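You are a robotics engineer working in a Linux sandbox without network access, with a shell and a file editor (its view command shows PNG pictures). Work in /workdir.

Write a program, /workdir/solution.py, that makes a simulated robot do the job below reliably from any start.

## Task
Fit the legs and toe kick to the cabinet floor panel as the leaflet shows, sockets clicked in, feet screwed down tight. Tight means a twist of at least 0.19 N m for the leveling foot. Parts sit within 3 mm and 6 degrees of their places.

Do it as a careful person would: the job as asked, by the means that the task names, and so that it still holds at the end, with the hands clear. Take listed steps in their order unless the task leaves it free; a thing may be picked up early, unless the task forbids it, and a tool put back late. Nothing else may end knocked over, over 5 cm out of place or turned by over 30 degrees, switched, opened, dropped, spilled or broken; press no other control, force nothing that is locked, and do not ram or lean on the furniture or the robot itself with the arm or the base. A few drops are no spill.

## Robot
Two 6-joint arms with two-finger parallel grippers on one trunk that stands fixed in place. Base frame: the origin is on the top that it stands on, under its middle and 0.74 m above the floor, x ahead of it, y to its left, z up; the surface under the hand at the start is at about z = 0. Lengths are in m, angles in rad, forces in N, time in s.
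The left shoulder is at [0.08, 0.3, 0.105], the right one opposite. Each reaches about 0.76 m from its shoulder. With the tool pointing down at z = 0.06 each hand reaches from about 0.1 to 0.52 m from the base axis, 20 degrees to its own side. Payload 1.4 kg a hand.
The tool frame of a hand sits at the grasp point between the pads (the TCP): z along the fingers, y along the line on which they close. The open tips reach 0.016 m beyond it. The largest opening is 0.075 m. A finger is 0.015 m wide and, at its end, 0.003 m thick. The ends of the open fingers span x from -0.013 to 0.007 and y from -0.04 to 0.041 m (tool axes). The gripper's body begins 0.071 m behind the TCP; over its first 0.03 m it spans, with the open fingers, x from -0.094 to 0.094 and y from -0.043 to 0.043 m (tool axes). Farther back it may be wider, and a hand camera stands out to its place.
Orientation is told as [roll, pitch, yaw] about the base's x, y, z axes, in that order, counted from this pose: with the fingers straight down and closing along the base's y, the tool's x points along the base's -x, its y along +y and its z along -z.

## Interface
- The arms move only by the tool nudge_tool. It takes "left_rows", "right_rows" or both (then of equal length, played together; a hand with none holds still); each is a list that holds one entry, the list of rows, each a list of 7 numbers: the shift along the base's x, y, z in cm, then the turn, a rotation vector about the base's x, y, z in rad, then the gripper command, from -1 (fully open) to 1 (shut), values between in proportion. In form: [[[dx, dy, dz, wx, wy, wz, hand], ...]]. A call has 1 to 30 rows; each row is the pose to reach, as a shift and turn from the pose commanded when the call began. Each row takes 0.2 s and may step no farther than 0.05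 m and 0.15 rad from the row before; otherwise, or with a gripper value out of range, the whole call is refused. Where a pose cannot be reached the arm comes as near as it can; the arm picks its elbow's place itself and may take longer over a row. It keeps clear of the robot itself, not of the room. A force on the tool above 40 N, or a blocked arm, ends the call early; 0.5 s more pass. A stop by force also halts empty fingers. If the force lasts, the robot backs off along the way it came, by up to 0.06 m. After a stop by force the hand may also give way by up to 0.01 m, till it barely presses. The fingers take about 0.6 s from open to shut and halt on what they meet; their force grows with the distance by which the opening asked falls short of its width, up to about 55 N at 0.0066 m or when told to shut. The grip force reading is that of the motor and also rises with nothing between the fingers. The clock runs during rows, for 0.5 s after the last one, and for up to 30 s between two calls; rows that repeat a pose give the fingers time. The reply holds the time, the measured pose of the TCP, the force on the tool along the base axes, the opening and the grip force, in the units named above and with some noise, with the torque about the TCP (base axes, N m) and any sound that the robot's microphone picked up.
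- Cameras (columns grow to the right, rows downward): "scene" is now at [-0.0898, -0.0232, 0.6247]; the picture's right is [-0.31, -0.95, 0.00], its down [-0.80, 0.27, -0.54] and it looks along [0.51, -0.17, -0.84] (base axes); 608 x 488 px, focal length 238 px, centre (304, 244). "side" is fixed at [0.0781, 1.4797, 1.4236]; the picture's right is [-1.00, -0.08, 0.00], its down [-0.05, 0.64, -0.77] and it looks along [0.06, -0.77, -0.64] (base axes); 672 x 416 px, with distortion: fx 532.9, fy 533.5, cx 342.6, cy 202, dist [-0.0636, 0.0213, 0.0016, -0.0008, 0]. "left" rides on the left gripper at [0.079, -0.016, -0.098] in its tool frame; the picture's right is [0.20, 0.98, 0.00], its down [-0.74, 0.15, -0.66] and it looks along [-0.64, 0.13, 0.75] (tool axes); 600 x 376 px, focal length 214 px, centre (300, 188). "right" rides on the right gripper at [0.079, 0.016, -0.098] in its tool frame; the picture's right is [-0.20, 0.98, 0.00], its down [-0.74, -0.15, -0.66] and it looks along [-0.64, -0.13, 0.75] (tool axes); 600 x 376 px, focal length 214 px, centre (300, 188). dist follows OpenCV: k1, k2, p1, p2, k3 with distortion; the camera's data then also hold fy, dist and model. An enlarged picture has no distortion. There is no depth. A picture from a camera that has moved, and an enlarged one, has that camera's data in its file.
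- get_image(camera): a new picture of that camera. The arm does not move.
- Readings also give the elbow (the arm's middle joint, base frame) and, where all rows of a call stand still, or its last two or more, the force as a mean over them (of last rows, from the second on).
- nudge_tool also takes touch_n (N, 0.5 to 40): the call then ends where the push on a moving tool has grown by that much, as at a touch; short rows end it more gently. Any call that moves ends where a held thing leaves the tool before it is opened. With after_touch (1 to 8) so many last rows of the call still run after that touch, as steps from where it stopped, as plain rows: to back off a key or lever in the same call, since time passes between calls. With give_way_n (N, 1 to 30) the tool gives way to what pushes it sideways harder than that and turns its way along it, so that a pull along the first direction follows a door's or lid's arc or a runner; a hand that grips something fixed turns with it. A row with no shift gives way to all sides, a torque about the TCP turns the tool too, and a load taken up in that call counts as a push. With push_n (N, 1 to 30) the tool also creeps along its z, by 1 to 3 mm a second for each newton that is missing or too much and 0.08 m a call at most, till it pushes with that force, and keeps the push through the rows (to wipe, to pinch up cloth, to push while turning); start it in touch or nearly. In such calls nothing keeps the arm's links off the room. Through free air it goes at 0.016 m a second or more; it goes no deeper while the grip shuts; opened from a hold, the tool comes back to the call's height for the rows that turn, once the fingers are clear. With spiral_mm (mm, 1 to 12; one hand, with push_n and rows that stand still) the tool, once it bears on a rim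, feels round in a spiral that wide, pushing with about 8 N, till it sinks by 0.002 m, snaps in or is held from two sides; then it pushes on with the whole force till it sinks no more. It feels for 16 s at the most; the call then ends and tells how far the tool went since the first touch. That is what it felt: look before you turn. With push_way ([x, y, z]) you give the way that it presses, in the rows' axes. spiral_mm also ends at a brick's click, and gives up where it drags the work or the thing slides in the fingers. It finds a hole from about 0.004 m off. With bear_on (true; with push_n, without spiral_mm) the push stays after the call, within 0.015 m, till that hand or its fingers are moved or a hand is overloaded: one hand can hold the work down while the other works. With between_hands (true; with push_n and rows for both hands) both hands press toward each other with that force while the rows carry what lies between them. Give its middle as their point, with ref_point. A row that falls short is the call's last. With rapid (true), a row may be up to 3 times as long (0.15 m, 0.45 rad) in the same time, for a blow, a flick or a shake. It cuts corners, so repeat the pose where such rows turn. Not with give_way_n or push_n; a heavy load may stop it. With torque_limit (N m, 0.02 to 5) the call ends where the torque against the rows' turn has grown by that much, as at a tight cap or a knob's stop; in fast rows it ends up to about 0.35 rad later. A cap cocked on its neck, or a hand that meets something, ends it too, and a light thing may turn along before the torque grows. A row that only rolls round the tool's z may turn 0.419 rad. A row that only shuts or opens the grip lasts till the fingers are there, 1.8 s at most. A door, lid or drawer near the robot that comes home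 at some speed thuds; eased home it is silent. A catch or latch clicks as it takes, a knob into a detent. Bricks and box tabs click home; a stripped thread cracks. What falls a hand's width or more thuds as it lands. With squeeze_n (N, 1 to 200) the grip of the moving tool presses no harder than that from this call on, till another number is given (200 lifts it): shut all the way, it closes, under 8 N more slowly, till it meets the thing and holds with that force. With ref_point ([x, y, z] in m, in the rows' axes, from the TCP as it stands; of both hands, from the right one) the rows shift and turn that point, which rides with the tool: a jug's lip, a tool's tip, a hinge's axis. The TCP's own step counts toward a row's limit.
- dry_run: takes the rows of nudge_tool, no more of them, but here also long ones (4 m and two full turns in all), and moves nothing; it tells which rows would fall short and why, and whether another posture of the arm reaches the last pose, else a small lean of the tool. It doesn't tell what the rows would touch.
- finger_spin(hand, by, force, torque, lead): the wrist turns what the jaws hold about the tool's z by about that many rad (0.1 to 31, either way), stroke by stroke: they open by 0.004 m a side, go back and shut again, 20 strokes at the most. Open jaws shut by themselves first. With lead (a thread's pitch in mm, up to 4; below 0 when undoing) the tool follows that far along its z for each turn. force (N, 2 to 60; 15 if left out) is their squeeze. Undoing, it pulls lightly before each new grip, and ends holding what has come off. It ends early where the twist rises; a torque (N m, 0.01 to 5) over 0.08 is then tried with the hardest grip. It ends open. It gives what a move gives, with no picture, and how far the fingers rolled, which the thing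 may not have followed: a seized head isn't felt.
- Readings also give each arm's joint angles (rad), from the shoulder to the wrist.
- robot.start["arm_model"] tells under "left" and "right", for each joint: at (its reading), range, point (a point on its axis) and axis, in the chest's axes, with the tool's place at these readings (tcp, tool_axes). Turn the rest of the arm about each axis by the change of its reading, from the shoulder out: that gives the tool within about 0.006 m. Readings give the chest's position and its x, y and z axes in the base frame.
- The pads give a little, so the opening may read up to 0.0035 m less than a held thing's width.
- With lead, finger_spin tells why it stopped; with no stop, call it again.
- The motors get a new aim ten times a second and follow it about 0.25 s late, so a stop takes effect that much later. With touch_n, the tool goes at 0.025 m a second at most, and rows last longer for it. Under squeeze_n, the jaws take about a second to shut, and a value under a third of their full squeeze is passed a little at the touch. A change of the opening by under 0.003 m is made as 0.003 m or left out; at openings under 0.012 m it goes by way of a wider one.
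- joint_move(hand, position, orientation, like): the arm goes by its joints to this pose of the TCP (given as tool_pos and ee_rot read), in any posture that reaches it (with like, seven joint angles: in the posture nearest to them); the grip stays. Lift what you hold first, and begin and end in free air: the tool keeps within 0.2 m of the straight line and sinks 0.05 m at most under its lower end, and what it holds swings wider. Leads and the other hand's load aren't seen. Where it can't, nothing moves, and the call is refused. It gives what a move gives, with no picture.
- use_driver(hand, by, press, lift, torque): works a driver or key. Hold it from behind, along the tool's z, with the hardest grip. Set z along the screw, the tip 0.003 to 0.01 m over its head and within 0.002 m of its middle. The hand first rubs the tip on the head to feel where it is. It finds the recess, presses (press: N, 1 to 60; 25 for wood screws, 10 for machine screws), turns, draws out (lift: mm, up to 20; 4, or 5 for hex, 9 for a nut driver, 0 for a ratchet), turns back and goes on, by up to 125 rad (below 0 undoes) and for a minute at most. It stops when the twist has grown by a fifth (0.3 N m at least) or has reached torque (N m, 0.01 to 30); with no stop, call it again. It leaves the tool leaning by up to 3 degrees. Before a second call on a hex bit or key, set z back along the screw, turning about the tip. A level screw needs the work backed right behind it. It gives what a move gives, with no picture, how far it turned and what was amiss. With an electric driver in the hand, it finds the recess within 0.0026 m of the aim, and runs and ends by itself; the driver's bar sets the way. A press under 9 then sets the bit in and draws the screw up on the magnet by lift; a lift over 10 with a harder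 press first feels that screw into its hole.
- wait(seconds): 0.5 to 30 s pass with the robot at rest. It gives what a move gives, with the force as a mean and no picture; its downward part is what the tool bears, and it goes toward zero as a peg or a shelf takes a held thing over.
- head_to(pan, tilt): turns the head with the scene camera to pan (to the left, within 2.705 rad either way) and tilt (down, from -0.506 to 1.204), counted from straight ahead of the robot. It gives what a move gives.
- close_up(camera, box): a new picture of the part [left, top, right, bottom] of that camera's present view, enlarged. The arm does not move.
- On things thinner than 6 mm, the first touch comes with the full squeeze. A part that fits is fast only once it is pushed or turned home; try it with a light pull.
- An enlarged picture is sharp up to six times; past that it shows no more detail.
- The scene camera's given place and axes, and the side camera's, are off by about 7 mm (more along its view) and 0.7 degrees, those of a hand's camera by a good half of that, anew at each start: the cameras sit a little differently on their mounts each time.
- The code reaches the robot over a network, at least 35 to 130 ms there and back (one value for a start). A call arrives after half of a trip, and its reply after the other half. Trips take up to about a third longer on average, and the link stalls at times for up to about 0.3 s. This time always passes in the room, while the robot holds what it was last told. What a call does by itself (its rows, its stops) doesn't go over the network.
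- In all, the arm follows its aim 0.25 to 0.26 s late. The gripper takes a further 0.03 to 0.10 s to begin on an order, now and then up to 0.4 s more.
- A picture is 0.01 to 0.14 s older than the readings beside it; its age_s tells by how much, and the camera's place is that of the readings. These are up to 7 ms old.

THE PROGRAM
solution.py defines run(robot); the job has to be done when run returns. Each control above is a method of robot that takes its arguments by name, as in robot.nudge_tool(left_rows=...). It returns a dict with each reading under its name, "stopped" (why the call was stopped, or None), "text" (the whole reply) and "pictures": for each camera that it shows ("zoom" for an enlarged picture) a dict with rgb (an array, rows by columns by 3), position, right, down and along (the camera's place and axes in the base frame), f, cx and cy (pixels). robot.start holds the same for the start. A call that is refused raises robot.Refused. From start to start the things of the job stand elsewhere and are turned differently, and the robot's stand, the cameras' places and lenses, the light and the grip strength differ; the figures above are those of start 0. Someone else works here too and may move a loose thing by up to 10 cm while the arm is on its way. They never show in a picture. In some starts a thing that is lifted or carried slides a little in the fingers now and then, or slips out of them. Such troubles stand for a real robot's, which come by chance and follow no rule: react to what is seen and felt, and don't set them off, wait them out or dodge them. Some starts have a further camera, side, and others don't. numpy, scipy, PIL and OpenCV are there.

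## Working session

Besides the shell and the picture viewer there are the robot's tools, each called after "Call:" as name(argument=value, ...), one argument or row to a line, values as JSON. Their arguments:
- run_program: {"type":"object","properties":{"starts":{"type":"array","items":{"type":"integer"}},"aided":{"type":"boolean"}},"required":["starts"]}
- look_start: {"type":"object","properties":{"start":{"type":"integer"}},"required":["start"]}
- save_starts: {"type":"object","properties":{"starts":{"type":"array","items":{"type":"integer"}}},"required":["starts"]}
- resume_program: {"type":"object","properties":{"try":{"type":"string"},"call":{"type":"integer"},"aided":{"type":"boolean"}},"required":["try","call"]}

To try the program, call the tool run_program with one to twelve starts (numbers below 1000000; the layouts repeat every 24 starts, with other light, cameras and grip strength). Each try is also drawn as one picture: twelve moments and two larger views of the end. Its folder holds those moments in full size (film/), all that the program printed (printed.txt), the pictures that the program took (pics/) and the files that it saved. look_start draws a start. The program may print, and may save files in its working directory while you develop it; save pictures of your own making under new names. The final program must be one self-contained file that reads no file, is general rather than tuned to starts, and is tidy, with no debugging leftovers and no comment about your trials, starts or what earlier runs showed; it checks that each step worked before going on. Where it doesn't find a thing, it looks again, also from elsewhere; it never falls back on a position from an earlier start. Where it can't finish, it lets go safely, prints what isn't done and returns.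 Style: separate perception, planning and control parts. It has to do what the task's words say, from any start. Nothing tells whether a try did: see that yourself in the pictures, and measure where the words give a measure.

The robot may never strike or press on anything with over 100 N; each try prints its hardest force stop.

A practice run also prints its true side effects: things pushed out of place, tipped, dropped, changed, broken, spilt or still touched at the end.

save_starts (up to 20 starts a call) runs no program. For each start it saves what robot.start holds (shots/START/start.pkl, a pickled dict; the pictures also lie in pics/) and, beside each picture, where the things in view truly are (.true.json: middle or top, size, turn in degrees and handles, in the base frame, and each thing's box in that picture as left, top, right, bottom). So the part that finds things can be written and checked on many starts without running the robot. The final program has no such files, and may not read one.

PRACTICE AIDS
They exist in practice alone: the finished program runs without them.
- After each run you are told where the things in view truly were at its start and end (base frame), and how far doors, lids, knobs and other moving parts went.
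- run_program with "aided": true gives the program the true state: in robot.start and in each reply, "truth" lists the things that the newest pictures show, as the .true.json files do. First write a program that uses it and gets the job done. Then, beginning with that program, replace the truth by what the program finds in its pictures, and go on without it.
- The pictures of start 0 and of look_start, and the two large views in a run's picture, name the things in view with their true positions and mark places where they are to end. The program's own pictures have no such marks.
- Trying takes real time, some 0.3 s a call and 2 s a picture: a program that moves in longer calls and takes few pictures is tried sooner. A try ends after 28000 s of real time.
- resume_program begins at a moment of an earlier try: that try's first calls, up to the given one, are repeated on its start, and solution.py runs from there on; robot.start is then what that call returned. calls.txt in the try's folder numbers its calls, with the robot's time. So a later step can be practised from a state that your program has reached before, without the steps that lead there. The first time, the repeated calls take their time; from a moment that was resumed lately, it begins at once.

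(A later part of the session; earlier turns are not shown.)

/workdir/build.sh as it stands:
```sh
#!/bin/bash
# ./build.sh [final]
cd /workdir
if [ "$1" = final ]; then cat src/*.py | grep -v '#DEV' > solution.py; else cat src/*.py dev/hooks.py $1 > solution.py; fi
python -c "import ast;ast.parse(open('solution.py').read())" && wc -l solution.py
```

```bash
cd /workdir; cat src/65_grips.py src/70_control.py src/75_joints.py
```

```text
# ======================================================================================
# Planning: grips and hand-overs
# ======================================================================================

LEANS = np.arange(-40, 41, 10) * DEG


def jaw_opening(kind):
    return min(MAX_OPENING, kind.width + 0.024)


def grips_on(kind):
    """Tool poses in the part's frame, by turn about its axis and by lean, and what each costs in itself."""
    turns = np.array([-90, 90] if kind is BOARD else range(0, 360, 10)) * DEG
    leaning = pose(rot(np.outer(LEANS, Y)) @ TOOL_DOWN) @ shift(*-PAD)
    grips = shift(z=kind.grip_height) @ spin(turns)[:, None] @ leaning
    spheres = hand_spheres(kind.width + 0.004)
    gaps = (kind.shape.distance(apply(grips, spheres[:, :3])) - spheres[:, 3]).min(axis=-1)
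    return grips, np.where(gaps > 0, (LEANS / (25 * DEG)) ** 2, np.inf)


GRIPS = {kind: grips_on(kind) for kind in KINDS if kind.width}


def pose_costs(space, tools, rise):
    """How awkward it is to come straight down to each of these tool poses; infinite if it can't be done."""
    flat = tools.reshape(-1, 4, 4)
    postures = space.arm.postures(raised(flat, np.array([[0], [0.5], [1]]) * rise))
    slack = space.arm.chain.slack(postures).min(axis=0)
    costs, reached = np.full(len(flat), np.inf), slack > 0.06
    if reached.any():
        gaps = space.clearances(postures[:, reached].reshape(-1, 6)).reshape(3, reached.sum(), -1).min(axis=0)
        cramped = np.sum(np.maximum(0, 1 - gaps / 0.02) ** 2, axis=1)
        strained = np.maximum(0, 1 - slack[reached] / 0.45) ** 2
        effort = length((postures[2, reached] - space.arm.angles) * JOINT_WEIGHTS)
        costs[reached] = np.where(gaps.min(axis=1) > 1 * MM, 4 * cramped + 3 * strained + 0.5 * effort, np.inf)
    return costs.reshape(tools.shape[:-2])


def grip_costs(scene, hand, thing, frame, any_turn=False):
    """The cost of each grip on a part at this pose; with any_turn, at the best of the poses that look the same."""
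    kind, (grips, _) = thing.kind, GRIPS[thing.kind]
    space = Space(scene, hand, jaw_opening(kind), but=[thing], alone=True)
    costs = pose_costs(space, frame @ grips, kind.rise) + scene.random.uniform(0, scene.whim, grips.shape[:2])
    if any_turn:
        stride = int(round(kind.period / (2 * np.pi) * len(grips)))
        costs = np.min([np.roll(costs, k, axis=0) for k in range(0, len(grips), stride)], axis=0)
        if kind is POST and not thing.spin_known:
            costs = np.broadcast_to(costs.max(axis=0), costs.shape)
    return costs


class Carry:
    """One hand takes a part with this grip and brings it to the goal: its seat, or a stop on the way."""

    def __init__(self, hand, thing, goal, costs, final=True, further=0.0):
        grips, own = GRIPS[thing.kind]
        costs = costs + own
        self.hand, self.thing, self.goal, self.final = hand, thing, goal, final
        self.grip, self.cost = grips.reshape(-1, 4, 4)[costs.argmin()], costs.min() + further


def plan_carry(scene, hand, thing, goal, final=True):
    costs = grip_costs(scene, hand, thing, thing.frame)
    if np.isfinite(costs).any():
        costs = costs + grip_costs(scene, hand, thing, goal, any_turn=True)
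    return Carry(hand, thing, goal, costs, final)


def free_spots(scene, thing, hands):
    """Places on the table or the panel where a part can stand clear of all else, the handiest first."""
    spots = np.array(list(itertools.product(np.arange(0.1, 0.5, 0.02), np.arange(-0.5, 0.5, 0.02), [0.0])))
    on_panel = apply(inverse(scene.panel.frame), spots)
    over = np.all(abs(on_panel[:, :2]) < (0.12 - 0.03, 0.19 - 0.03), axis=1)
    over &= length(on_panel[:, None, :2] - HOLES).min(axis=1) > 0.055
    spots[over, 2] = PANEL_TOP
    bodies = scene.bodies(but=[thing]) + [(MAST, pose())] + [(ARM_BASE, arm.base.value) for arm in scene.arms.values()]
    room = np.min([np.where(over & (shape is PANEL.shape), 1.0, shape.distance(apply(inverse(frame), spots + 0.01 * Z)))
                   for shape, frame in bodies], axis=0)
    reach = np.max([length(spots[:, :2] - scene.arms[hand].chain.base) for hand in hands], axis=0)
    order = np.argsort(np.maximum(reach, 0.3) - np.minimum(room, 0.09))
    return apart([shift(*spot) for spot in spots[order][room[order] > 0.055][:150]], 0.035)


def plan_hand_over(scene, thing, goal):
    """A carry to a stop from which a hand, most often the other one, can take the part on to the goal."""
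    own = GRIPS[thing.kind][1]
    takes = {hand: grip_costs(scene, hand, thing, thing.frame) for hand in HANDS}
    gives = {hand: grip_costs(scene, hand, thing, goal, any_turn=True) + own for hand in HANDS}
    options = []
    for first, second in itertools.product(HANDS, HANDS):
        if np.isinf(takes[first]).all() or np.isinf(gives[second]).all():
            continue
        for spot in free_spots(scene, thing, (first, second))[:4]:
            puts, retakes = (grip_costs(scene, hand, thing, spot) for hand in (first, second))
            for k in range(len(own)):
                onward = (np.roll(retakes, -k, axis=0) + gives[second]).min()
                stop = spot @ spin(2 * np.pi * k / len(own))
                options.append(Carry(first, thing, stop, takes[first] + np.roll(puts, -k, axis=0), False, onward))
    return min(options, key=lambda carry: carry.cost, default=None)


def plan_fitting(scene, things, goal):
    """The best first carry for bringing one of these parts to the goal."""
    direct = min((plan_carry(scene, hand, thing, goal) for hand in HANDS for thing in things), key=lambda c: c.cost)
    if np.isfinite(direct.cost):
        return direct
    for thing in sorted(things, key=lambda thing: length(thing.frame[:3, 3] - goal[:3, 3])):
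        carry = plan_hand_over(scene, thing, goal) if thing.kind is not BOARD else None
        if carry and np.isfinite(carry.cost):
            return carry
    raise Setback(f"no hand can bring a {things[0].kind.name} to its place")


def plan_putting_down(scene, hand, thing):
    """A carry that takes a held part, gripped as it is, to the nearest free spot."""
    space = Space(scene, hand, jaw_opening(thing.kind), but=[thing], alone=True)
    stops = np.array(free_spots(scene, thing, [hand])[:12])[:, None] @ spin(np.arange(0, 360, 20) * DEG)
    costs = pose_costs(space, stops @ inverse(thing.pose.value), thing.kind.rise)
    if np.isinf(costs).all():
        raise Setback(f"there is no room to put the {thing.kind.name} down")
    return Carry(hand, thing, stops.reshape(-1, 4, 4)[costs.argmin()], 0.0, final=False)


def best_turn(scene, hand, thing, goal):
    """Of the turns that leave a held part looking the same at its goal, the one that the arm makes best."""
    turns = spin(np.arange(0, 2 * np.pi - 1e-6, thing.kind.period))
    space = Space(scene, hand, jaw_opening(thing.kind), but=[thing], alone=True)
    costs = pose_costs(space, goal @ turns @ inverse(thing.pose.value), thing.kind.rise)
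    if np.isinf(costs).all():
        raise Setback(f"the {thing.kind.name} can't be set down with this grip")
    return turns[costs.argmin()]


def plan_strokes(scene, foot):
    """The hand and the grips, from the first to the last, of the longest stroke that screws a foot down."""
    grips, own = GRIPS[FOOT]
    options = []
    for hand in HANDS:
        space = Space(scene, hand, MAX_OPENING, but=[foot], alone=True)
        costs = pose_costs(space, foot.frame @ shift(z=-THREAD_LENGTH) @ grips, THREAD_LENGTH + 0.02) + own
        for first, leaning in np.argwhere(np.isfinite(costs)):
            turns = (first - np.arange(len(grips))) % len(grips)
            turns = turns[:np.isinf(costs[turns, leaning]).argmax()]
            options.append((len(turns) - 0.6 * costs[turns, leaning].mean(), len(turns), hand, grips[first, leaning]))
    _, count, hand, grip = max(options, key=lambda option: option[0], default=(0, 0, None, None))
    if count < 4:
        raise Setback("no hand can turn the foot")
    return hand, grip, (count - 1) * 2 * np.pi / len(grips)


# ======================================================================================
# Control: one arm
# ======================================================================================

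TRAIL_STEP = np.repeat([8 * MM, 1.5 * DEG], 3)


class Arm:
    """Moves one arm.  Its joints are springs with friction: they trail their aims, and push as far as these lead."""

    STIFFNESS = np.array([80, 80, 80, 10, 10, 10])
    SHAKE = np.outer([1, 0, -0.8, 0, 0.6, 0, -0.4, 0], [0.010, 0, 0, 0, 0.018, 0.016])

    def __init__(self, robot, scene, hand):
        self.robot, self.scene, self.hand, self.model = robot, scene, hand, scene.arms[hand]
        self.chain, self.aim = self.model.chain, self.model.angles
        self.grip, self.load, self.heard = -1.0, None, ""
        self.trail, self.twist = np.r_[3 * MM * Z, 0, 0, 0], 0.0

    def take(self, reply):
        rotation = Rotation.from_euler("xyz", reply[self.hand + "_ee_rot"]).as_matrix() @ TOOL_DOWN
        self.model.read(self.chain.backward(pose(rotation, reply[self.hand + "_tool_pos"])))
        self.model.opening, self.twist = reply[self.hand + "_width"], reply[self.hand + "_ft_torque"][2]
        self.heard += " ".join(line for line in reply["text"].splitlines() if line.startswith("heard"))
        self.reply = reply  #DEV

    def send(self, aims, grip=None):
        """Plays a row for each aim, and more where the step to it is too long."""
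        aims, self.grip = self.spaced(aims, 0.045, at_least=1), self.grip if grip is None else grip
        for batch in np.array_split(aims, 1 + (len(aims) - 1) // 30):
            steps = difference(self.chain.forward(batch), self.chain.forward(self.aim)) * np.repeat([100, 1], 3)
            rows = np.c_[steps, np.full(len(steps), self.grip)].tolist()
            reply = self.robot.nudge_tool(**{self.hand + "_rows": [rows]})
            self.take(reply)
            self.aim = self.model.angles if reply["stopped"] else batch[-1]
            note_move(self, None)  #DEV
            if reply["stopped"]:
                raise Stopped(reply["stopped"])

    def spaced(self, aims, pace, at_least=0):
        """Aims along straight moves of the joints through these, with the tool going at most so far in a row."""
        fine = np.vstack([self.aim] + [np.linspace(a, b, 9)[1:] for a, b in zip([self.aim, *aims], aims)])
        tools = self.chain.forward(fine)
        steps = difference(tools[1:], tools[:-1])
        rows = np.maximum(length(steps[:, :3]) / pace, length(steps[:, 3:]) / 0.135).reshape(-1, 8) + 1e-9
        if at_least:
            rows *= np.ceil(rows.sum(axis=1, keepdims=True)) / rows.sum(axis=1, keepdims=True)
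        rows = np.r_[0, np.cumsum(rows)]
        marks = np.linspace(0, rows[-1], 1 + max(1, int(np.ceil(rows[-1] - 1e-6))))[1:]
        return np.transpose([np.interp(marks, rows, joint) for joint in fine.T])

    def postures(self, tools):
        postures = self.model.postures(tools)
        if not np.isfinite(postures).all() or self.chain.slack(postures).min() < -0.1:
            raise Setback("out of reach")
        return postures

    def travel(self, goal, extra=(), opening=None):
        """Goes round the obstacles to a posture."""
        width = max(self.model.opening, opening or 0)
        for via in Space(self.scene, self.hand, width, self.load, extra=extra).path(goal, self.scene.random):
            self.send(self.spaced([via], 0.035), None if opening is None else grip_command(opening))

    def move(self, tool, pace=0.015):
        """Moves the tool straight to a pose."""
        start = self.model.frame
        step = difference(tool, start)
        shares = np.linspace(0, 1, 2 + int(length(step[:3]) / 0.015 + length(step[3:]) / 0.2))[1:]
        self.send(self.spaced(self.postures(nudged(start, np.outer(shares, step))), pace))

    def rise(self, height):
        self.move(raised(self.model.frame, height))

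    def get_clear(self):
        """Rises, as far as the arm can, till the hand and its load are off everything."""
        heights = np.arange(0, 0.081, 0.008)
        postures = self.model.postures(raised(self.model.frame, heights))
        gaps = Space(self.scene, self.hand, self.model.opening, self.load, alone=True).clearances(postures).min(axis=1)
        reachable = np.minimum.accumulate(self.chain.slack(postures)) > 0
        best = np.argmax(np.minimum(gaps, 0.012) * reachable + reachable + (gaps < 0.012) * 0.01 * heights)
        if best:
            self.rise(heights[best] + 2 * MM)

    def descend(self, tool, height=0.02, free=True):
        """Comes straight down on a pose from so high above it, and returns by how much it missed.

        A fading shake at the top frees the joints that hardly turn on the way down.  If the way is free, how far
        the tool trails is learnt for the next time.
        """
        aimed = nudged(tool, -self.trail)
        way = self.postures(raised(aimed, np.linspace(height, 0, 2 + int(height / 0.008))))
        below = (aimed[2, 3] + height - self.model.frame[2, 3]) > 0.008
        lift = [self.postures(raised(self.model.frame, 0.008))] if below else []
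        self.send(np.vstack([*lift, way[0], way[0] + self.SHAKE, way[1:]]))
        miss = difference(self.model.frame, tool)
        self.trail += free * np.clip(np.repeat([0.7, 0.5], 3) * miss, -TRAIL_STEP, TRAIL_STEP)
        return miss

    def pushing(self, tools, force, sideways=np.zeros(3)):
        """Aims at which the tool, held at these poses, pushes down with this force and so much sideways."""
        postures = self.postures(tools)
        tool, axes, joints = self.chain.frames(postures)
        levers = np.cross(axes, apply(tool, [self.load.pose.value[:3, 3] if self.load else PAD]) - joints)
        push = sideways - np.multiply.outer(force, Z)
        return postures + (levers @ push[..., None])[..., 0] / self.STIFFNESS

    def holds(self, kind):
        return -5 * MM < self.model.opening - kind.width < 2.5 * MM

    def set_grip(self, command):
        self.send(np.array([self.aim] * 2), command)

    def look(self, zoom_on=None):
        """A picture from this hand's camera; enlarged, if points in the room are given to zoom on."""
        if zoom_on is None:
            return View(self.scene, self.hand, self.robot.get_image(camera=self.hand)["pictures"][self.hand])
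        whole = self.robot.start["pictures"][self.hand]
        size = np.array(whole["rgb"].shape[1::-1])
        points = apply(inverse(self.model.frame @ self.model.mount.value), zoom_on)
        pixels = points[:, :2] / points[:, 2:] * whole["f"] + (whole["cx"], whole["cy"])
        half = size / 2 * np.clip(((np.ptp(pixels, axis=0) + 20) / size).max(), 0.3, 1.0)
        middle = np.clip((pixels.min(axis=0) + pixels.max(axis=0)) / 2, half, size - half)
        box = np.r_[middle - half, middle + half].astype(int).tolist()
        return View(self.scene, self.hand, self.robot.close_up(camera=self.hand, box=box)["pictures"]["zoom"])


def grip_command(opening):
    return float(np.clip(1 - 2 * opening / MAX_OPENING, -1, 1))


# ======================================================================================
# Control: making the joints
# ======================================================================================

JOLT = variances(0.3 * MM, 0.3 * MM, 0, 0, 0, 0.1 * DEG)


class Joint:
    """Puts the part that an arm holds over a seat into it."""

    BEATS = np.arange(24)
    SWELL = np.r_[np.linspace(0.2, 1, 20), 0.8, 0.4, 0, 0]
    STIR = 2.6 * SWELL[:, None] * np.c_[np.cos(1.05 * BEATS), np.sin(1.05 * BEATS), 0 * BEATS]
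    WAG = 2.5 * DEG * SWELL * np.sin(0.65 * BEATS)

    def __init__(self, arm, seat, turn, look):
        self.arm, self.part, self.seat, self.turn, self.look = arm, arm.load, seat, turn, look

    @property
    def home(self):
        return self.arm.scene.panel.frame @ self.seat.on_panel @ self.turn

    @property
    def height(self):
        return self.part.frame[2, 3] - self.home[2, 3]

    @property
    def offset(self):
        return (self.part.frame[:3, 3] - self.home[:3, 3]) * (1, 1, 0)

    @property
    def is_in(self):
        note("   at", 1e3 * difference(self.part.frame, raised(self.home, self.seat.depth)))  #DEV
        return self.height < 0.83 * self.seat.depth

    def tool(self, height, offset=np.zeros(3), turn=0.0):
        """The tool's poses with the part so high over its place, and shifted and turned."""
        steps = np.broadcast_arrays(offset + np.multiply.outer(height, Z), np.multiply.outer(turn, Z))
        return nudged(self.home, np.concatenate(steps, axis=-1)) @ inverse(self.part.pose.value)

    def rehearse(self):
        """Makes the downward stroke just short of the rim till the arm hits its mark, and looks from there."""
        for _ in range(3):
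            miss = self.arm.descend(self.tool(self.seat.depth + 6 * MM))
            if length(miss[:2]) < 1.1 * MM and abs(miss[2]) < 1.5 * MM:
                break
        self.look()

    def enter(self):
        """Sets the part on the opening and, unless it sinks in at once, stirs it about there under a light push."""
        arm = self.arm
        for attempt in range(5):
            self.rehearse()
            aside = attempt * 0.4 * MM * (spin(2.4 * attempt) @ np.r_[X, 0])[:3]
            arm.descend(self.tool(self.seat.depth - 2.5 * MM, aside), 0.022, free=False)
            arm.send(arm.pushing(self.tool(self.height - np.array([0, 1, 2, 2]) * MM, self.offset), np.array([3, 5, 5, 5])))
            arm.scene.panel.loosen(JOLT)
            if self.is_in:
                return
            arm.send(arm.pushing(self.tool(self.height - 1 * MM, aside, self.WAG), 5.0, self.STIR))
            arm.scene.panel.loosen(4 * JOLT)
            if self.is_in:
                return
            arm.rise(0.014)
        raise Setback(f"the {self.part.kind.name} doesn't go in")

    def push_home(self):
        """Slides the part down, and pushes it ever harder till it is home."""
        arm, offset = self.arm, self.offset
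        arm.send(arm.pushing(self.tool(np.linspace(self.height, 0, 6), offset), 4.0))
        arm.heard = ""
        for force in self.seat.forces:
            arm.send(arm.pushing(self.tool(np.zeros(8), offset), force * np.array([2, 4, 6, 7, 8, 8, 8, 8]) / 8))
            arm.send(arm.pushing(self.tool(np.zeros(4), offset), force * np.array([3, 2, 1, 0]) / 4))
            note("   pushed", force, 1e3 * difference(self.part.frame, self.home), arm.heard)  #DEV
            if "snap" in arm.heard or self.height < (0.8 if self.seat.clicks else 3) * MM:
                return
            arm.send(arm.pushing(self.tool(self.height - 2 * MM, offset, self.WAG), 6.0, 0.7 * self.STIR))
        raise Setback(f"the {self.part.kind.name} doesn't go home")


class Thread:
    """Screws a foot down its stud stroke by stroke, in short steps near the end, till the wrist feels it tight."""

    TIGHT = 0.28
    GAP = 0.072

    def __init__(self, arm, foot, post, grip, sweep):
        self.arm, self.foot, self.post, self.grip, self.sweep = arm, foot, post, grip, sweep
        self.running, self.strained = [0.12], 0.0

    @property
    def height(self):
        return (inverse(self.post.pose.value) @ self.foot.pose.value)[2, 3] - POST_SHOULDER

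    def tools(self, angles):
        """The tool's poses so far into a stroke."""
        upright = pose(self.arm.scene.panel.frame[:3, :3], self.foot.frame[:3, 3])
        return upright @ spin(-angles) @ self.grip

    def turn(self, start, end):
        """Turns the gripped foot on, and returns by how much the twist exceeds that of a running thread."""
        angles = np.linspace(start, end, 1 + int(np.ceil((end - start) / 0.13)))[1:]
        self.arm.send(self.arm.pushing(raised(self.tools(angles), -angles * THREAD_PITCH / (2 * np.pi)), 2.0))
        excess = self.arm.twist - np.median(self.running)
        if excess < 0.1:
            self.running.append(self.arm.twist)
        self.strained = self.strained + end - start if excess > 0.7 * self.TIGHT else 0.0
        note("   turned", round(end, 2), "h %.1f" % (1e3 * self.height), self.arm.twist, round(excess, 2), self.arm.heard)  #DEV
        return excess

    def stroke(self):
        """Returns the angle that the foot was turned by, and whether it is tight."""
        angle, step = 0.0, self.sweep if self.height > 3.5 * MM else 0.2
        while angle < self.sweep - 1e-6:
            start, angle = angle, min(self.sweep, angle + step)
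            excess = self.turn(start, angle)
            if excess > self.TIGHT or self.strained > 0.5:
                return angle, True
            step = float(np.clip(self.TIGHT + 0.03 - excess, 0.06, 0.2))
        return angle, False

    def tighten(self):
        arm = self.arm
        for _ in range(int(45 / self.sweep)):
            arm.set_grip(1.0)
            if not arm.holds(FOOT):
                raise Setback("the fingers missed the foot")
            angle, tight = self.stroke()
            arm.send(arm.postures(self.tools(np.array([angle] * 2))), grip_command(self.GAP))
            self.foot.pose.value = raised(self.foot.pose.value, -angle * THREAD_PITCH / (2 * np.pi))
            self.foot.loosen(variances(0.2 * MM, 0.2 * MM, 0.7 * MM, 0, 0, 0))
            arm.scene.panel.loosen(JOLT)
            arm.send(arm.spaced(arm.postures(self.tools(np.linspace(angle, 0, 9))), 0.035))
            arm.look().track_all()
            note("   foot", tight, 1e3 * self.height)  #DEV
            if tight and self.height < 2.2 * MM:
                return
            if tight:
                raise Setback("the foot jams before it is down")
        raise Setback("the foot doesn't get tight")
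```

```bash
cd /workdir; cat dev/hooks.py; cat show.sh; cat dev/ed.py; cat dev/v.py; cat dev/x.py | head -40
```

```text
# ---------------- dev hooks ----------------
import pickle, time
class DEVS: out=None; truth=[]; n=0; draw=None; t0=time.time(); log=None
class Logged:
    def __init__(s,robot):
        s.r=robot; s.start=robot.start; s.Refused=robot.Refused; DEVS.t0=time.time()
        DEVS.log=open('log.pkl','wb'); DEVS.out=open('out.txt','w'); s.dump('start',{},robot.start,0)
        np.set_printoptions(precision=2,suppress=True,linewidth=190)
    def dump(s,name,kw,r,dt):
        d=dict(r); d['pictures']={c:{k:(v if k!='rgb' else cv2.imencode('.jpg',v,[1,97,cv2.IMWRITE_JPEG_SAMPLING_FACTOR,cv2.IMWRITE_JPEG_SAMPLING_FACTOR_444])[1]) for k,v in p.items()} for c,p in (r.get('pictures') or {}).items()}
        if r.get('truth'): DEVS.truth=r['truth']
        pickle.dump((DEVS.n,name,kw,d,dt),DEVS.log); DEVS.log.flush()
    def __getattr__(s,name):
        if name.startswith('__') or name=='r': raise AttributeError(name)
        def f(**kw):
            t=time.time(); DEVS.n+=1; r=getattr(s.r,name)(**kw); s.dump(name,kw,r,time.time()-t); return r
        return f
def note(*a): print("[%d %.0fs]"%(DEVS.n,time.time()-DEVS.t0),*a,file=DEVS.out,flush=True)
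NAMES={'floor panel':('base floor','cabinet floor panel')}
def truth_of(kind,frame):
    c=apply(frame,kind.shape.middle)[0]
    ts=[t for t in DEVS.truth if t['name'] in NAMES.get(kind.name,(kind.name,))]
    if not ts: return ''
    t=min(ts,key=lambda t:length(np.array(t['centre'])-c))
    return 'err %s yaw %.1f tilt %s/%.1f'%(np.round(1e3*(c-t['centre']),1),wrapped(heading(frame)/DEG-90-t['yaw'],min(180,kind.period/DEG)),t.get('tilt'),lean(frame)/DEG)
def note_fit(tag,view,thing,m,extra,frame=None):
    if m is None: return note('   ',tag,thing.kind.name,None)
    W=view.camera@m.frame
    if tag!='try' or m.quality>0.35: note('   ',tag,thing.kind.name,'q %.2f n %d s %.1f'%(m.quality,m.count,m.surprise),'d %.2f'%length(m.frame[:3,3]),np.round(1e3*W[:3,3]).astype(int),extra,truth_of(thing.kind,W))
    if DEVS.draw: DEVS.draw(tag,view,thing,m,extra)
def note_scene(scene):
    note('missing',[t.kind.name for t in scene.missing()])
def note_move(arm,opt):
    r=arm.reply; h=arm.hand
    note('  move',h,'t %.1f'%r['t'],'tool',np.round(1e3*arm.model.frame[:3,3],1),'lead',np.round(1e3*(arm.aim-arm.model.angles)).astype(int),'F',r[h+'_contact_force'],'T',r[h+'_ft_torque'],'w',r[h+'_width'],opt or '',('STOP '+r['stopped'][11:75]) if r['stopped'] else '',*[l for l in r['text'].split('\n') if not l.startswith(('left','right','chest','head','t:','stopped','truth'))])
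def _names():
    g=globals(); d={id(v):k for k,v in g.items() if isinstance(v,(type,Kind,Shape)) and getattr(v,'__module__',None)==Kind.__module__}
    return d
def checkpoint(job,**more):
    names=_names()
    class P(pickle.Pickler):
        def persistent_id(s,o):
            if isinstance(o,Logged): return 'ROBOT'
            if isinstance(o,Picture): return 'PICTURE'
            return names.get(id(o))
    with open('ck_%d.pkl'%DEVS.n,'wb') as f: P(f).dump((job,more,DEVS.n,job.arms['left'].robot.start['pictures']['left']['f']))
    note('checkpoint',DEVS.n,list(more))
def restore(robot,run,n):
    start=pickle.load(open('/workdir/runs/%s/log.pkl'%run,'rb'))[3]
    for p in start['pictures'].values(): p['rgb']=cv2.imdecode(p['rgb'],1)
    class R:
        def __getattr__(s,k): return start if k=='start' else getattr(robot,k)
    lg=Logged(R())
    class U(pickle.Unpickler):
        def persistent_load(s,k): return lg if k=='ROBOT' else Picture.of(start['pictures']['right']) if k=='PICTURE' else globals()[k]
    job,more,DEVS.n,_=U(open('/workdir/runs/%s/ck_%d.pkl'%(run,n),'rb')).load()
    return job,more
def wrench(arm):
    h=arm.hand; W=np.r_[arm.reply[h+'_contact_force'],arm.reply[h+'_ft_torque']]
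    tool,axes,joints=arm.chain.frames(arm.model.angles); J=np.c_[np.cross(axes,tool[:3,3]-joints),axes]
    return J@W
def true_near(kind,p):
    ts=[t for t in DEVS.truth if t['name'] in NAMES.get(kind.name,(kind.name,))]
    return min(ts,key=lambda t:length(np.array(t['centre'])-p)) if ts else None
def refresh(job):
    old=job.seats; job.seats=leaflet_seats()
    for a,b in zip(old,job.seats): b.part,b.done=a.part,a.done
def go_on(robot,run,n):
    job,more=restore(robot,run,n); refresh(job)
    for seat in job.seats:
        if not seat.done:
            job.complete(seat)
            if not seat.done: break
    job.withdraw(); print([s.kind.name for s in job.seats if not s.done])
#!/bin/bash
grep -vE "${2:-track}" runs/$1/out.txt | sed "s/'name': //; s/'size': \[[^]]*\], //; s/move left/L/; s/move right/R/; s/'foot_top_z'/z/; s/the force on the tool changed by as m.*asked//;s/  */ /g" | cut -c1-${3:-260}
def rep(f,*pairs):
    import glob
    p=glob.glob('/workdir/src/%s*'%f)[0] if not f.startswith('/') else f; s=open(p).read()
    for a,b in zip(pairs[::2],pairs[1::2]):
        assert s.count(a)==1,(s.count(a),a)
        s=s.replace(a,b)
    open(p,'w').write(s)
def cut(f,start,end,new):
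    import glob
    p=glob.glob('/workdir/src/%s*'%f)[0]; s=open(p).read()
    assert s.count(start)==1,(s.count(start),start)
    a=s.index(start); b=s.index(end,a+1) if end else len(s)
    open(p,'w').write(s[:a]+new+s[b:])
import sys; from ld import *
L=load(sys.argv[1]); ns=[int(a) for a in sys.argv[3:]]
P=[(e[0],list(e[3]['pictures'].values())[0]['rgb']) for e in L if e[1] in('get_image','close_up') and (not ns or e[0] in ns)]
c=int(sys.argv[2]); mont([p[1] for p in P],c,scale=min(1,2.7/c),labels=[p[0] for p in P])
def pushing(self, tools, force, sideways=np.zeros(3)):
        postures = self.postures(tools)
        tool, axes, joints = self.chain.frames(postures)
        levers = np.cross(axes, (tool @ self.load.pose.value)[..., None, :3, 3] - joints)
        push = sideways - np.multiply.outer(force, Z)
        return postures + (levers @ push[..., None])[..., 0] / self.STIFFNESS
def run(robot):
    job,more=restore(robot,'031_start1',199); seats=refresh(job)
    arm=more['arm']; seat=seats[4]; thing=arm.load
    j=Joint(arm,seat,more['turn'],lambda:job.look_at_load(arm)); rim=seat.depth; side=j.low_side()
    def at(): return 1e3*difference(thing.frame,raised(j.home,rim))
    rng=np.random.default_rng(1)
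    for name,deg,bes in (('A',6,0.9),('C',0,0),('D',4,0.4),('E',8,0.3)):
        tilt=deg*DEG*np.cross(Z,side); beside=bes*MM*side; n=0
        for k in range(8):
            if k%4==0: j.rehearse(beside,tilt)
            off=np.r_[rng.uniform(-.6,.6,2),0]*MM
            arm.descend(j.tool(rim-3*MM,beside+off,tilt),0.022,free=False); a=at()
            landed=thing.frame[:3,3]-j.home[:3,3]; flat=landed*(1,1,0)
            if name in 'AE':
                t=np.array([1,1,1,1,1,.8,.6,.4,.2,0,0,0])[:,None]; sunk=np.array([0,1,2,2,2,2,2,2,2,2,2,2])*MM
                aims=pushing(arm,j.tool(landed[2]-sunk,flat-(1-t)*beside,t*tilt),np.array([3,6,8,8,8,8,7,7,6,6,5,4.]))
            elif name=='C':
                i=np.arange(24); amp=np.r_[np.linspace(0.5,2.6,20),2,1,0,0]
                aims=pushing(arm,j.tool(np.full(24,landed[2]-1*MM),flat*0),np.full(24,5.),amp[:,None]*np.c_[np.cos(i*1.05),np.sin(i*1.05),0*i])
            else:
                i=np.arange(20); amp=np.r_[1,1,np.linspace(1,0.3,15),0.15,0,0]; ang=np.r_[0,0,np.arange(18)*0.9]
                tl=amp[:,None]*(rot(np.outer(ang,Z))@tilt)
                aims=pushing(arm,j.tool(np.full(20,landed[2]-1*MM),flat-beside*(1-amp[:,None]),tl),np.full(20,5.5))
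            arm.send(aims); b=at(); n+=b[2]<-4
            note('PECK',name,a[:3]-1e3*beside,b,'IN' if b[2]<-4 else '')
            arm.move(j.tool(rim+10*MM,flat*0))
        note('TOTAL',name,n)
```

```bash
cd /workdir; ./build.sh
```

```text
2122 solution.py
```

Call:
run_program(
  starts=[0,2,11,5],
  aided=true,
)

```text
start 0: the program ran to its end; ended at 161 s after 95 calls; force stops 0; side effects: none; picture: runs/033_start0/film.png
truly, at the start (base frame, m): leg post middle [0.21, -0.425, 0.057], turned -90.0 degrees; leg post middle [0.28, -0.425, 0.057], turned -90.0 degrees; leg post middle [0.35, -0.425, 0.057], turned -90.0 degrees; leg post middle [0.42, -0.425, 0.057], turned -90.0 degrees; kick board clip middle [0.378, 0.135, 0.015], turned -83.0 degrees; kick board clip middle [0.415, 0.277, 0.015], turned -80.0 degrees; toe kick board middle [0.365, 0.08, 0.042], turned 0.0 degrees; leg socket middle [0.184, 0.14, 0.019], turned -96.0 degrees; leveling foot middle [0.099, -0.442, 0.02], turned -119.0 degrees; leg socket middle [0.146, 0.218, 0.019], turned -83.0 degrees; leveling foot middle [0.138, -0.596, 0.02], turned -50.0 degrees; leg socket middle [0.268, 0.155, 0.019], turned -68.0 degrees; leveling foot middle [0.275, -0.509, 0.02], turned -80.0 degrees; leg socket middle [0.248, 0.296, 0.019], turned -22.0 degrees; leveling foot middle [0.387, -0.517, 0.02], turned -59.0 degrees; screw box middle [0.358, -0.891, 0.238], turned -86.0 degrees
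truly, at the end (base frame, m): leg post middle [0.21, -0.425, 0.057], turned -90.0 degrees; leg post middle [0.28, -0.425, 0.057], turned -90.0 degrees; leg post middle [0.35, -0.425, 0.057], turned -90.0 degrees; leg post middle [0.42, -0.425, 0.057], turned -90.0 degrees; kick board clip middle [0.378, 0.135, 0.015], turned -83.0 degrees; kick board clip middle [0.415, 0.277, 0.015], turned -80.0 degrees; toe kick board middle [0.352, 0.078, 0.042], turned 0.0 degrees; leg socket middle [0.184, 0.14, 0.019], turned -96.0 degrees; leg socket middle [0.146, 0.218, 0.019], turned -83.0 degrees; leveling foot middle [0.138, -0.596, 0.02], turned -50.0 degrees; leg socket middle [0.355, -0.035, 0.027], turned -30.0 degrees; leveling foot middle [0.275, -0.509, 0.02], turned -80.0 degrees; leg socket middle [0.248, 0.296, 0.019], turned -22.0 degrees; leveling foot middle [0.387, -0.517, 0.02], turned -59.0 degrees; cabinet floor panel middle [0.3, -0.17, 0.009], turned -90.0 degrees; screw box middle [0.358, -0.891, 0.238], turned -86.0 degrees
Setback with a leg socket: the picture doesn't tell how the leg socket is turned
Setback with a leg socket: the picture doesn't tell how the leg socket is turned
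Setback with a leg socket: the picture doesn't tell how the leg socket is turned
Setback with a leg socket: the picture doesn't tell how the leg socket is turned
Setback with a leg socket: the picture doesn't tell how the leg socket is turned
Setback with a leg socket: the picture doesn't tell how the leg socket is turned
Setback with a leg socket: the picture doesn't tell how the leg socket is turned
Setback with a leg socket: the picture doesn't tell how the leg socket is turned
Setback with a leg socket: the picture doesn't tell how the leg socket is turned
Setback with a leg socket: the picture doesn't tell how the leg socket is turned
Not fitted: leg socket, leg socket, leg socket, kick board clip, kick board clip, leg post, leg post, leg post, leg post, toe kick board, leveling foot, leveling foot, leveling foot, leveling foot

start 2: the program ran to its end; ended at 453 s after 263 calls; force stops 1, the hardest at 43 N; side effects: none; picture: runs/033_start2/film.png
truly, at the start (base frame, m): leg post middle [0.16, -0.475, 0.057], turned -90.0 degrees; leg post middle [0.23, -0.475, 0.057], turned -90.0 degrees; leg post middle [0.3, -0.475, 0.057], turned -90.0 degrees; leg post middle [0.37, -0.475, 0.057], turned -90.0 degrees; kick board clip middle [0.434, 0.118, 0.015], turned -74.0 degrees; kick board clip middle [0.231, 0.242, 0.015], turned -77.0 degrees; toe kick board middle [0.315, 0.03, 0.042], turned 0.0 degrees; leg socket middle [0.113, 0.096, 0.019], turned -97.0 degrees; leveling foot middle [0.045, -0.485, 0.02], turned -121.0 degrees; leg socket middle [0.022, 0.151, 0.019], turned -116.0 degrees; leveling foot middle [0.152, -0.672, 0.02], turned -84.0 degrees; leg socket middle [0.225, 0.104, 0.019], turned -74.0 degrees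; leveling foot middle [0.363, -0.554, 0.02], turned -78.0 degrees; leg socket middle [0.134, 0.194, 0.019], turned -41.0 degrees; leveling foot middle [0.195, -0.59, 0.02], turned -73.0 degrees; cabinet base leaflet middle [0.557, -0.327, 0.133], turned -92.0 degrees
truly, at the end (base frame, m): leg post middle [0.16, -0.475, 0.057], turned -90.0 degrees; leg post middle [0.23, -0.475, 0.057], turned -90.0 degrees; leg post middle [0.3, -0.475, 0.057], turned -90.0 degrees; leg post middle [0.37, -0.475, 0.057], turned -90.0 degrees; kick board clip middle [0.434, 0.118, 0.015], turned -74.0 degrees; kick board clip middle [0.231, 0.237, 0.015], turned -68.0 degrees; toe kick board middle [0.315, 0.03, 0.042], turned 0.0 degrees; leg socket middle [0.305, -0.355, 0.027], turned -150.0 degrees; leveling foot middle [0.045, -0.485, 0.02], turned -121.0 degrees; leg socket middle [0.177, -0.085, 0.027], turned -151.0 degrees; leveling foot middle [0.152, -0.672, 0.02], turned -84.0 degrees; leg socket middle [0.307, -0.085, 0.027], turned -30.0 degrees; leveling foot middle [0.363, -0.554, 0.02], turned -78.0 degrees; leg socket middle [0.175, -0.355, 0.027], turned 30.0 degrees; leveling foot middle [0.195, -0.59, 0.02], turned -73.0 degrees; cabinet floor panel middle [0.251, -0.22, 0.009], turned -90.0 degrees
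Setback with a leg socket: stopped in row 6 (left hand): the force on the tool passed its limit at 43 N (the readings are from after the stop); the
Setback with a leg socket: stopped in row 8 (left hand): the arm was blocked; the commanded pose is now the measured one
Setback with a kick board clip: the fingers missed the kick board clip
Setback with a kick board clip: the fingers missed the kick board clip
Setback with a kick board clip: the fingers missed the kick board clip
Setback with a kick board clip: the fingers missed the kick board clip
Setback with a kick board clip: the fingers missed the kick board clip
Setback with a kick board clip: out of reach
Setback with a kick board clip: out of reach
Setback with a kick board clip: out of reach
Setback with a kick board clip: out of reach
Setback with a kick board clip: out of reach
Not fitted: kick board clip, kick board clip, leg post, leg post, leg post, leg post, toe kick board, leveling foot, leveling foot, leveling foot, leveling foot

start 11: the program crashed; ended at 40 s after 18 calls; force stops 0; side effects: none; picture: runs/033_start11/film.png
truly, at the start (base frame, m): leg post middle [0.21, -0.225, 0.057], turned -90.0 degrees; leg post middle [0.28, -0.225, 0.057], turned -90.0 degrees; leg post middle [0.35, -0.225, 0.057], turned -90.0 degrees; leg post middle [0.42, -0.225, 0.057], turned -90.0 degrees; kick board clip middle [0.356, 0.35, 0.015], turned -95.0 degrees; kick board clip middle [0.39, 0.475, 0.015], turned -87.0 degrees; toe kick board middle [0.365, 0.28, 0.042], turned 0.0 degrees; leg socket middle [0.183, 0.339, 0.019], turned -100.0 degrees; leveling foot middle [0.13, -0.222, 0.02], turned -91.0 degrees; leg socket middle [0.196, 0.488, 0.019], turned -44.0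 degrees; leveling foot middle [0.206, -0.321, 0.02], turned -100.0 degrees; leg socket middle [0.27, 0.369, 0.019], turned -83.0 degrees; leveling foot middle [0.412, -0.33, 0.02], turned -113.0 degrees; leg socket middle [0.294, 0.469, 0.019], turned -59.0 degrees; leveling foot middle [0.257, -0.436, 0.02], turned -94.0 degrees; cabinet floor panel middle [0.3, 0.03, 0.009], turned -90.0 degrees
truly, at the end (base frame, m): leg post middle [0.21, -0.225, 0.057], turned -90.0 degrees; leg post middle [0.28, -0.225, 0.057], turned -90.0 degrees; leg post middle [0.35, -0.225, 0.057], turned -90.0 degrees; leg post middle [0.42, -0.225, 0.057], turned -90.0 degrees; kick board clip middle [0.356, 0.35, 0.015], turned -95.0 degrees; kick board clip middle [0.39, 0.475, 0.015], turned -87.0 degrees; toe kick board middle [0.365, 0.28, 0.042], turned 0.0 degrees; leg socket middle [0.183, 0.339, 0.019], turned -100.0 degrees; leveling foot middle [0.13, -0.222, 0.02], turned -91.0 degrees; leg socket middle [0.196, 0.488, 0.019], turned -44.0 degrees; leveling foot middle [0.206, -0.321, 0.02], turned -100.0 degrees; leg socket middle [0.241, 0.412, 0.019], turned -83.0 degrees; leveling foot middle [0.412, -0.33, 0.02], turned -113.0 degrees; leg socket middle [0.294, 0.469, 0.019], turned -59.0 degrees; leveling foot middle [0.257, -0.436, 0.02], turned -94.0 degrees; screw box middle [0.358, -0.691, 0.238], turned -86.0 degrees
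Setback with a leg socket: the leg socket is not where it was
Traceback (most recent call last):
  File "solution.py", line 2044, in run
    job.assemble()
    ~~~~~~~~~~~~^^
  File "solution.py", line 2012, in assemble
    self.complete(seat)
    ~~~~~~~~~~~~~^^^^^^
  File "solution.py", line 1999, in complete
    self.fit(seat)
    ~~~~~~~~^^^^^^
  File "solution.py", line 1947, in fit
    self.fetch(seat)
    ~~~~~~~~~~^^^^^^
  File "solution.py", line 1943, in fetch
    self.pick(carry)
    ~~~~~~~~~^^^^^^^
  File "solution.py", line 1879, in pick
    self.inspect(arm, thing)
    ~~~~~~~~~~~~^^^^^^^^^^^^
  File "solution.py", line 1837, in inspect
    seen = self.observe(arm)[0][thing]
           ~~~~~~~~~~~~^^^^^
  File "solution.py", line 1804, in observe
    return seen, view.find_missing() if self.scene.missing() else None
                 ~~~~~~~~~~~~~~~~~^^
  File "solution.py", line 1173, in find_missing
    self.find_long(scene.leaflet, [(pose(), 0.002)], 0.68, 70)
    ~~~~~~~~~~~~~~^^^^^^^^^^^^^^^^^^^^^^^^^^^^^^^^^^^^^^^^^^^^
  File "solution.py", line 1106, in find_long
    for frame in itertools.islice(filter(plausible, scan_lines(fit, self.camera, rails, inside)[:40]), 6):
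                                                    ~~~~~~~~~~^^^^^^^^^^^^^^^^^^^^^^^^^^^^^^^^^
  File "solution.py", line 687, in scan_lines
    scores = fit.picture.agreement(view @ frames, edges, 2.0).mean(axis=1)
             ~~~~~~~~~~~~~~~~~~~~~^^^^^^^^^^^^^^^^^^^^^^^^^^^
  File "solution.py", line 512, in agreement
    field = self.sample(self.field(blur), pixels, cv2.BORDER_CONSTANT)
  File "solution.py", line 490, in sample
    return cv2.remap(image, pixels[..., 0], pixels[..., 1], cv2.INTER_LINEAR, borderMode=border)
           ~~~~~~~~~^^^^^^^^^^^^^^^^^^^^^^^^^^^^^^^^^^^^^^^^^^^^^^^^^^^^^^^^^^^^^^^^^^^^^^^^^^^^
cv2.error: OpenCV(4.12.0) /io/opencv/modules/imgproc/src/imgwarp.cpp:1703: error: (-215:Assertion failed) !_map1.empty() in function 'remap'

start 5: the program ran to its end; ended at 1023 s after 556 calls; force stops 1, the hardest at 40 N; side effects: base kick is still touched; picture: runs/033_start5/film.png
truly, at the start (base frame, m): leg post middle [0.21, -0.425, 0.057], turned -90.0 degrees; leg post middle [0.28, -0.425, 0.057], turned -90.0 degrees; leg post middle [0.35, -0.425, 0.057], turned -90.0 degrees; leg post middle [0.42, -0.425, 0.057], turned -90.0 degrees; kick board clip middle [0.478, 0.166, 0.015], turned -56.0 degrees; kick board clip middle [0.413, 0.293, 0.015], turned -86.0 degrees; toe kick board middle [0.365, 0.08, 0.042], turned 0.0 degrees; leg socket middle [0.101, 0.083, 0.019], turned -59.0 degrees; leveling foot middle [0.103, -0.48, 0.02], turned -83.0 degrees; leg socket middle [0.192, 0.189, 0.019], turned -78.0 degrees; leveling foot middle [0.152, -0.577, 0.02], turned -52.0 degrees; leg socket middle [0.293, 0.154, 0.019], turned -87.0 degrees; leveling foot middle [0.31, -0.519, 0.02], turned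 -88.0 degrees; leg socket middle [0.29, 0.234, 0.019], turned -75.0 degrees; leveling foot middle [0.36, -0.615, 0.02], turned -52.0 degrees; screw box middle [0.359, -0.89, 0.298], turned -88.0 degrees
truly, at the end (base frame, m): leg post middle [0.222, -0.306, 0.075], turned -31.0 degrees; leg post middle [0.225, -0.036, 0.075], turned 29.0 degrees; leg post middle [0.358, -0.037, 0.076], turned -29.0 degrees; leg post middle [0.353, -0.307, 0.075], turned -30.0 degrees; kick board clip middle [0.338, -0.305, 0.037], turned 84.0 degrees; kick board clip middle [0.369, -0.034, 0.037], turned -76.0 degrees; toe kick board middle [0.419, -0.169, 0.117], turned 91.0 degrees; leg socket middle [0.352, -0.307, 0.027], turned 30.0 degrees; leveling foot middle [0.103, -0.48, 0.02], turned -83.0 degrees; leg socket middle [0.222, -0.306, 0.027], turned -91.0 degrees; leveling foot middle [0.152, -0.577, 0.02], turned -52.0 degrees; leg socket middle [0.225, -0.035, 0.027], turned -91.0 degrees; leveling foot middle [0.31, -0.519, 0.02], turned -88.0 degrees; leg socket middle [0.356, -0.037, 0.028], turned -150.0 degrees; leveling foot middle [0.36, -0.615, 0.02], turned -52.0 degrees; cabinet floor panel middle [0.299, -0.171, 0.009], turned -91.0 degrees
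Setback with a leg socket: stopped in row 7 (right hand): the force on the tool passed its limit at 40 N (the readings are from after the stop); th
Setback with a toe kick board: no free path
Setback with a toe kick board: no free path
Setback with a toe kick board: the toe kick board doesn't sit in its place
Setback with a toe kick board: the toe kick board doesn't go home
Setback with a toe kick board: the toe kick board doesn't sit in its place
Setback with a toe kick board: the toe kick board doesn't sit in its place
Setback with a toe kick board: the toe kick board doesn't go home
Setback with a toe kick board: the toe kick board doesn't go home
Setback with a toe kick board: the toe kick board doesn't go home
Setback with a toe kick board: the toe kick board doesn't go home
Setback in withdrawing: no free path
Setback in withdrawing: no free path
Setback in withdrawing: no free path
Not fitted: toe kick board, leveling foot, leveling foot, leveling foot, leveling foot
```

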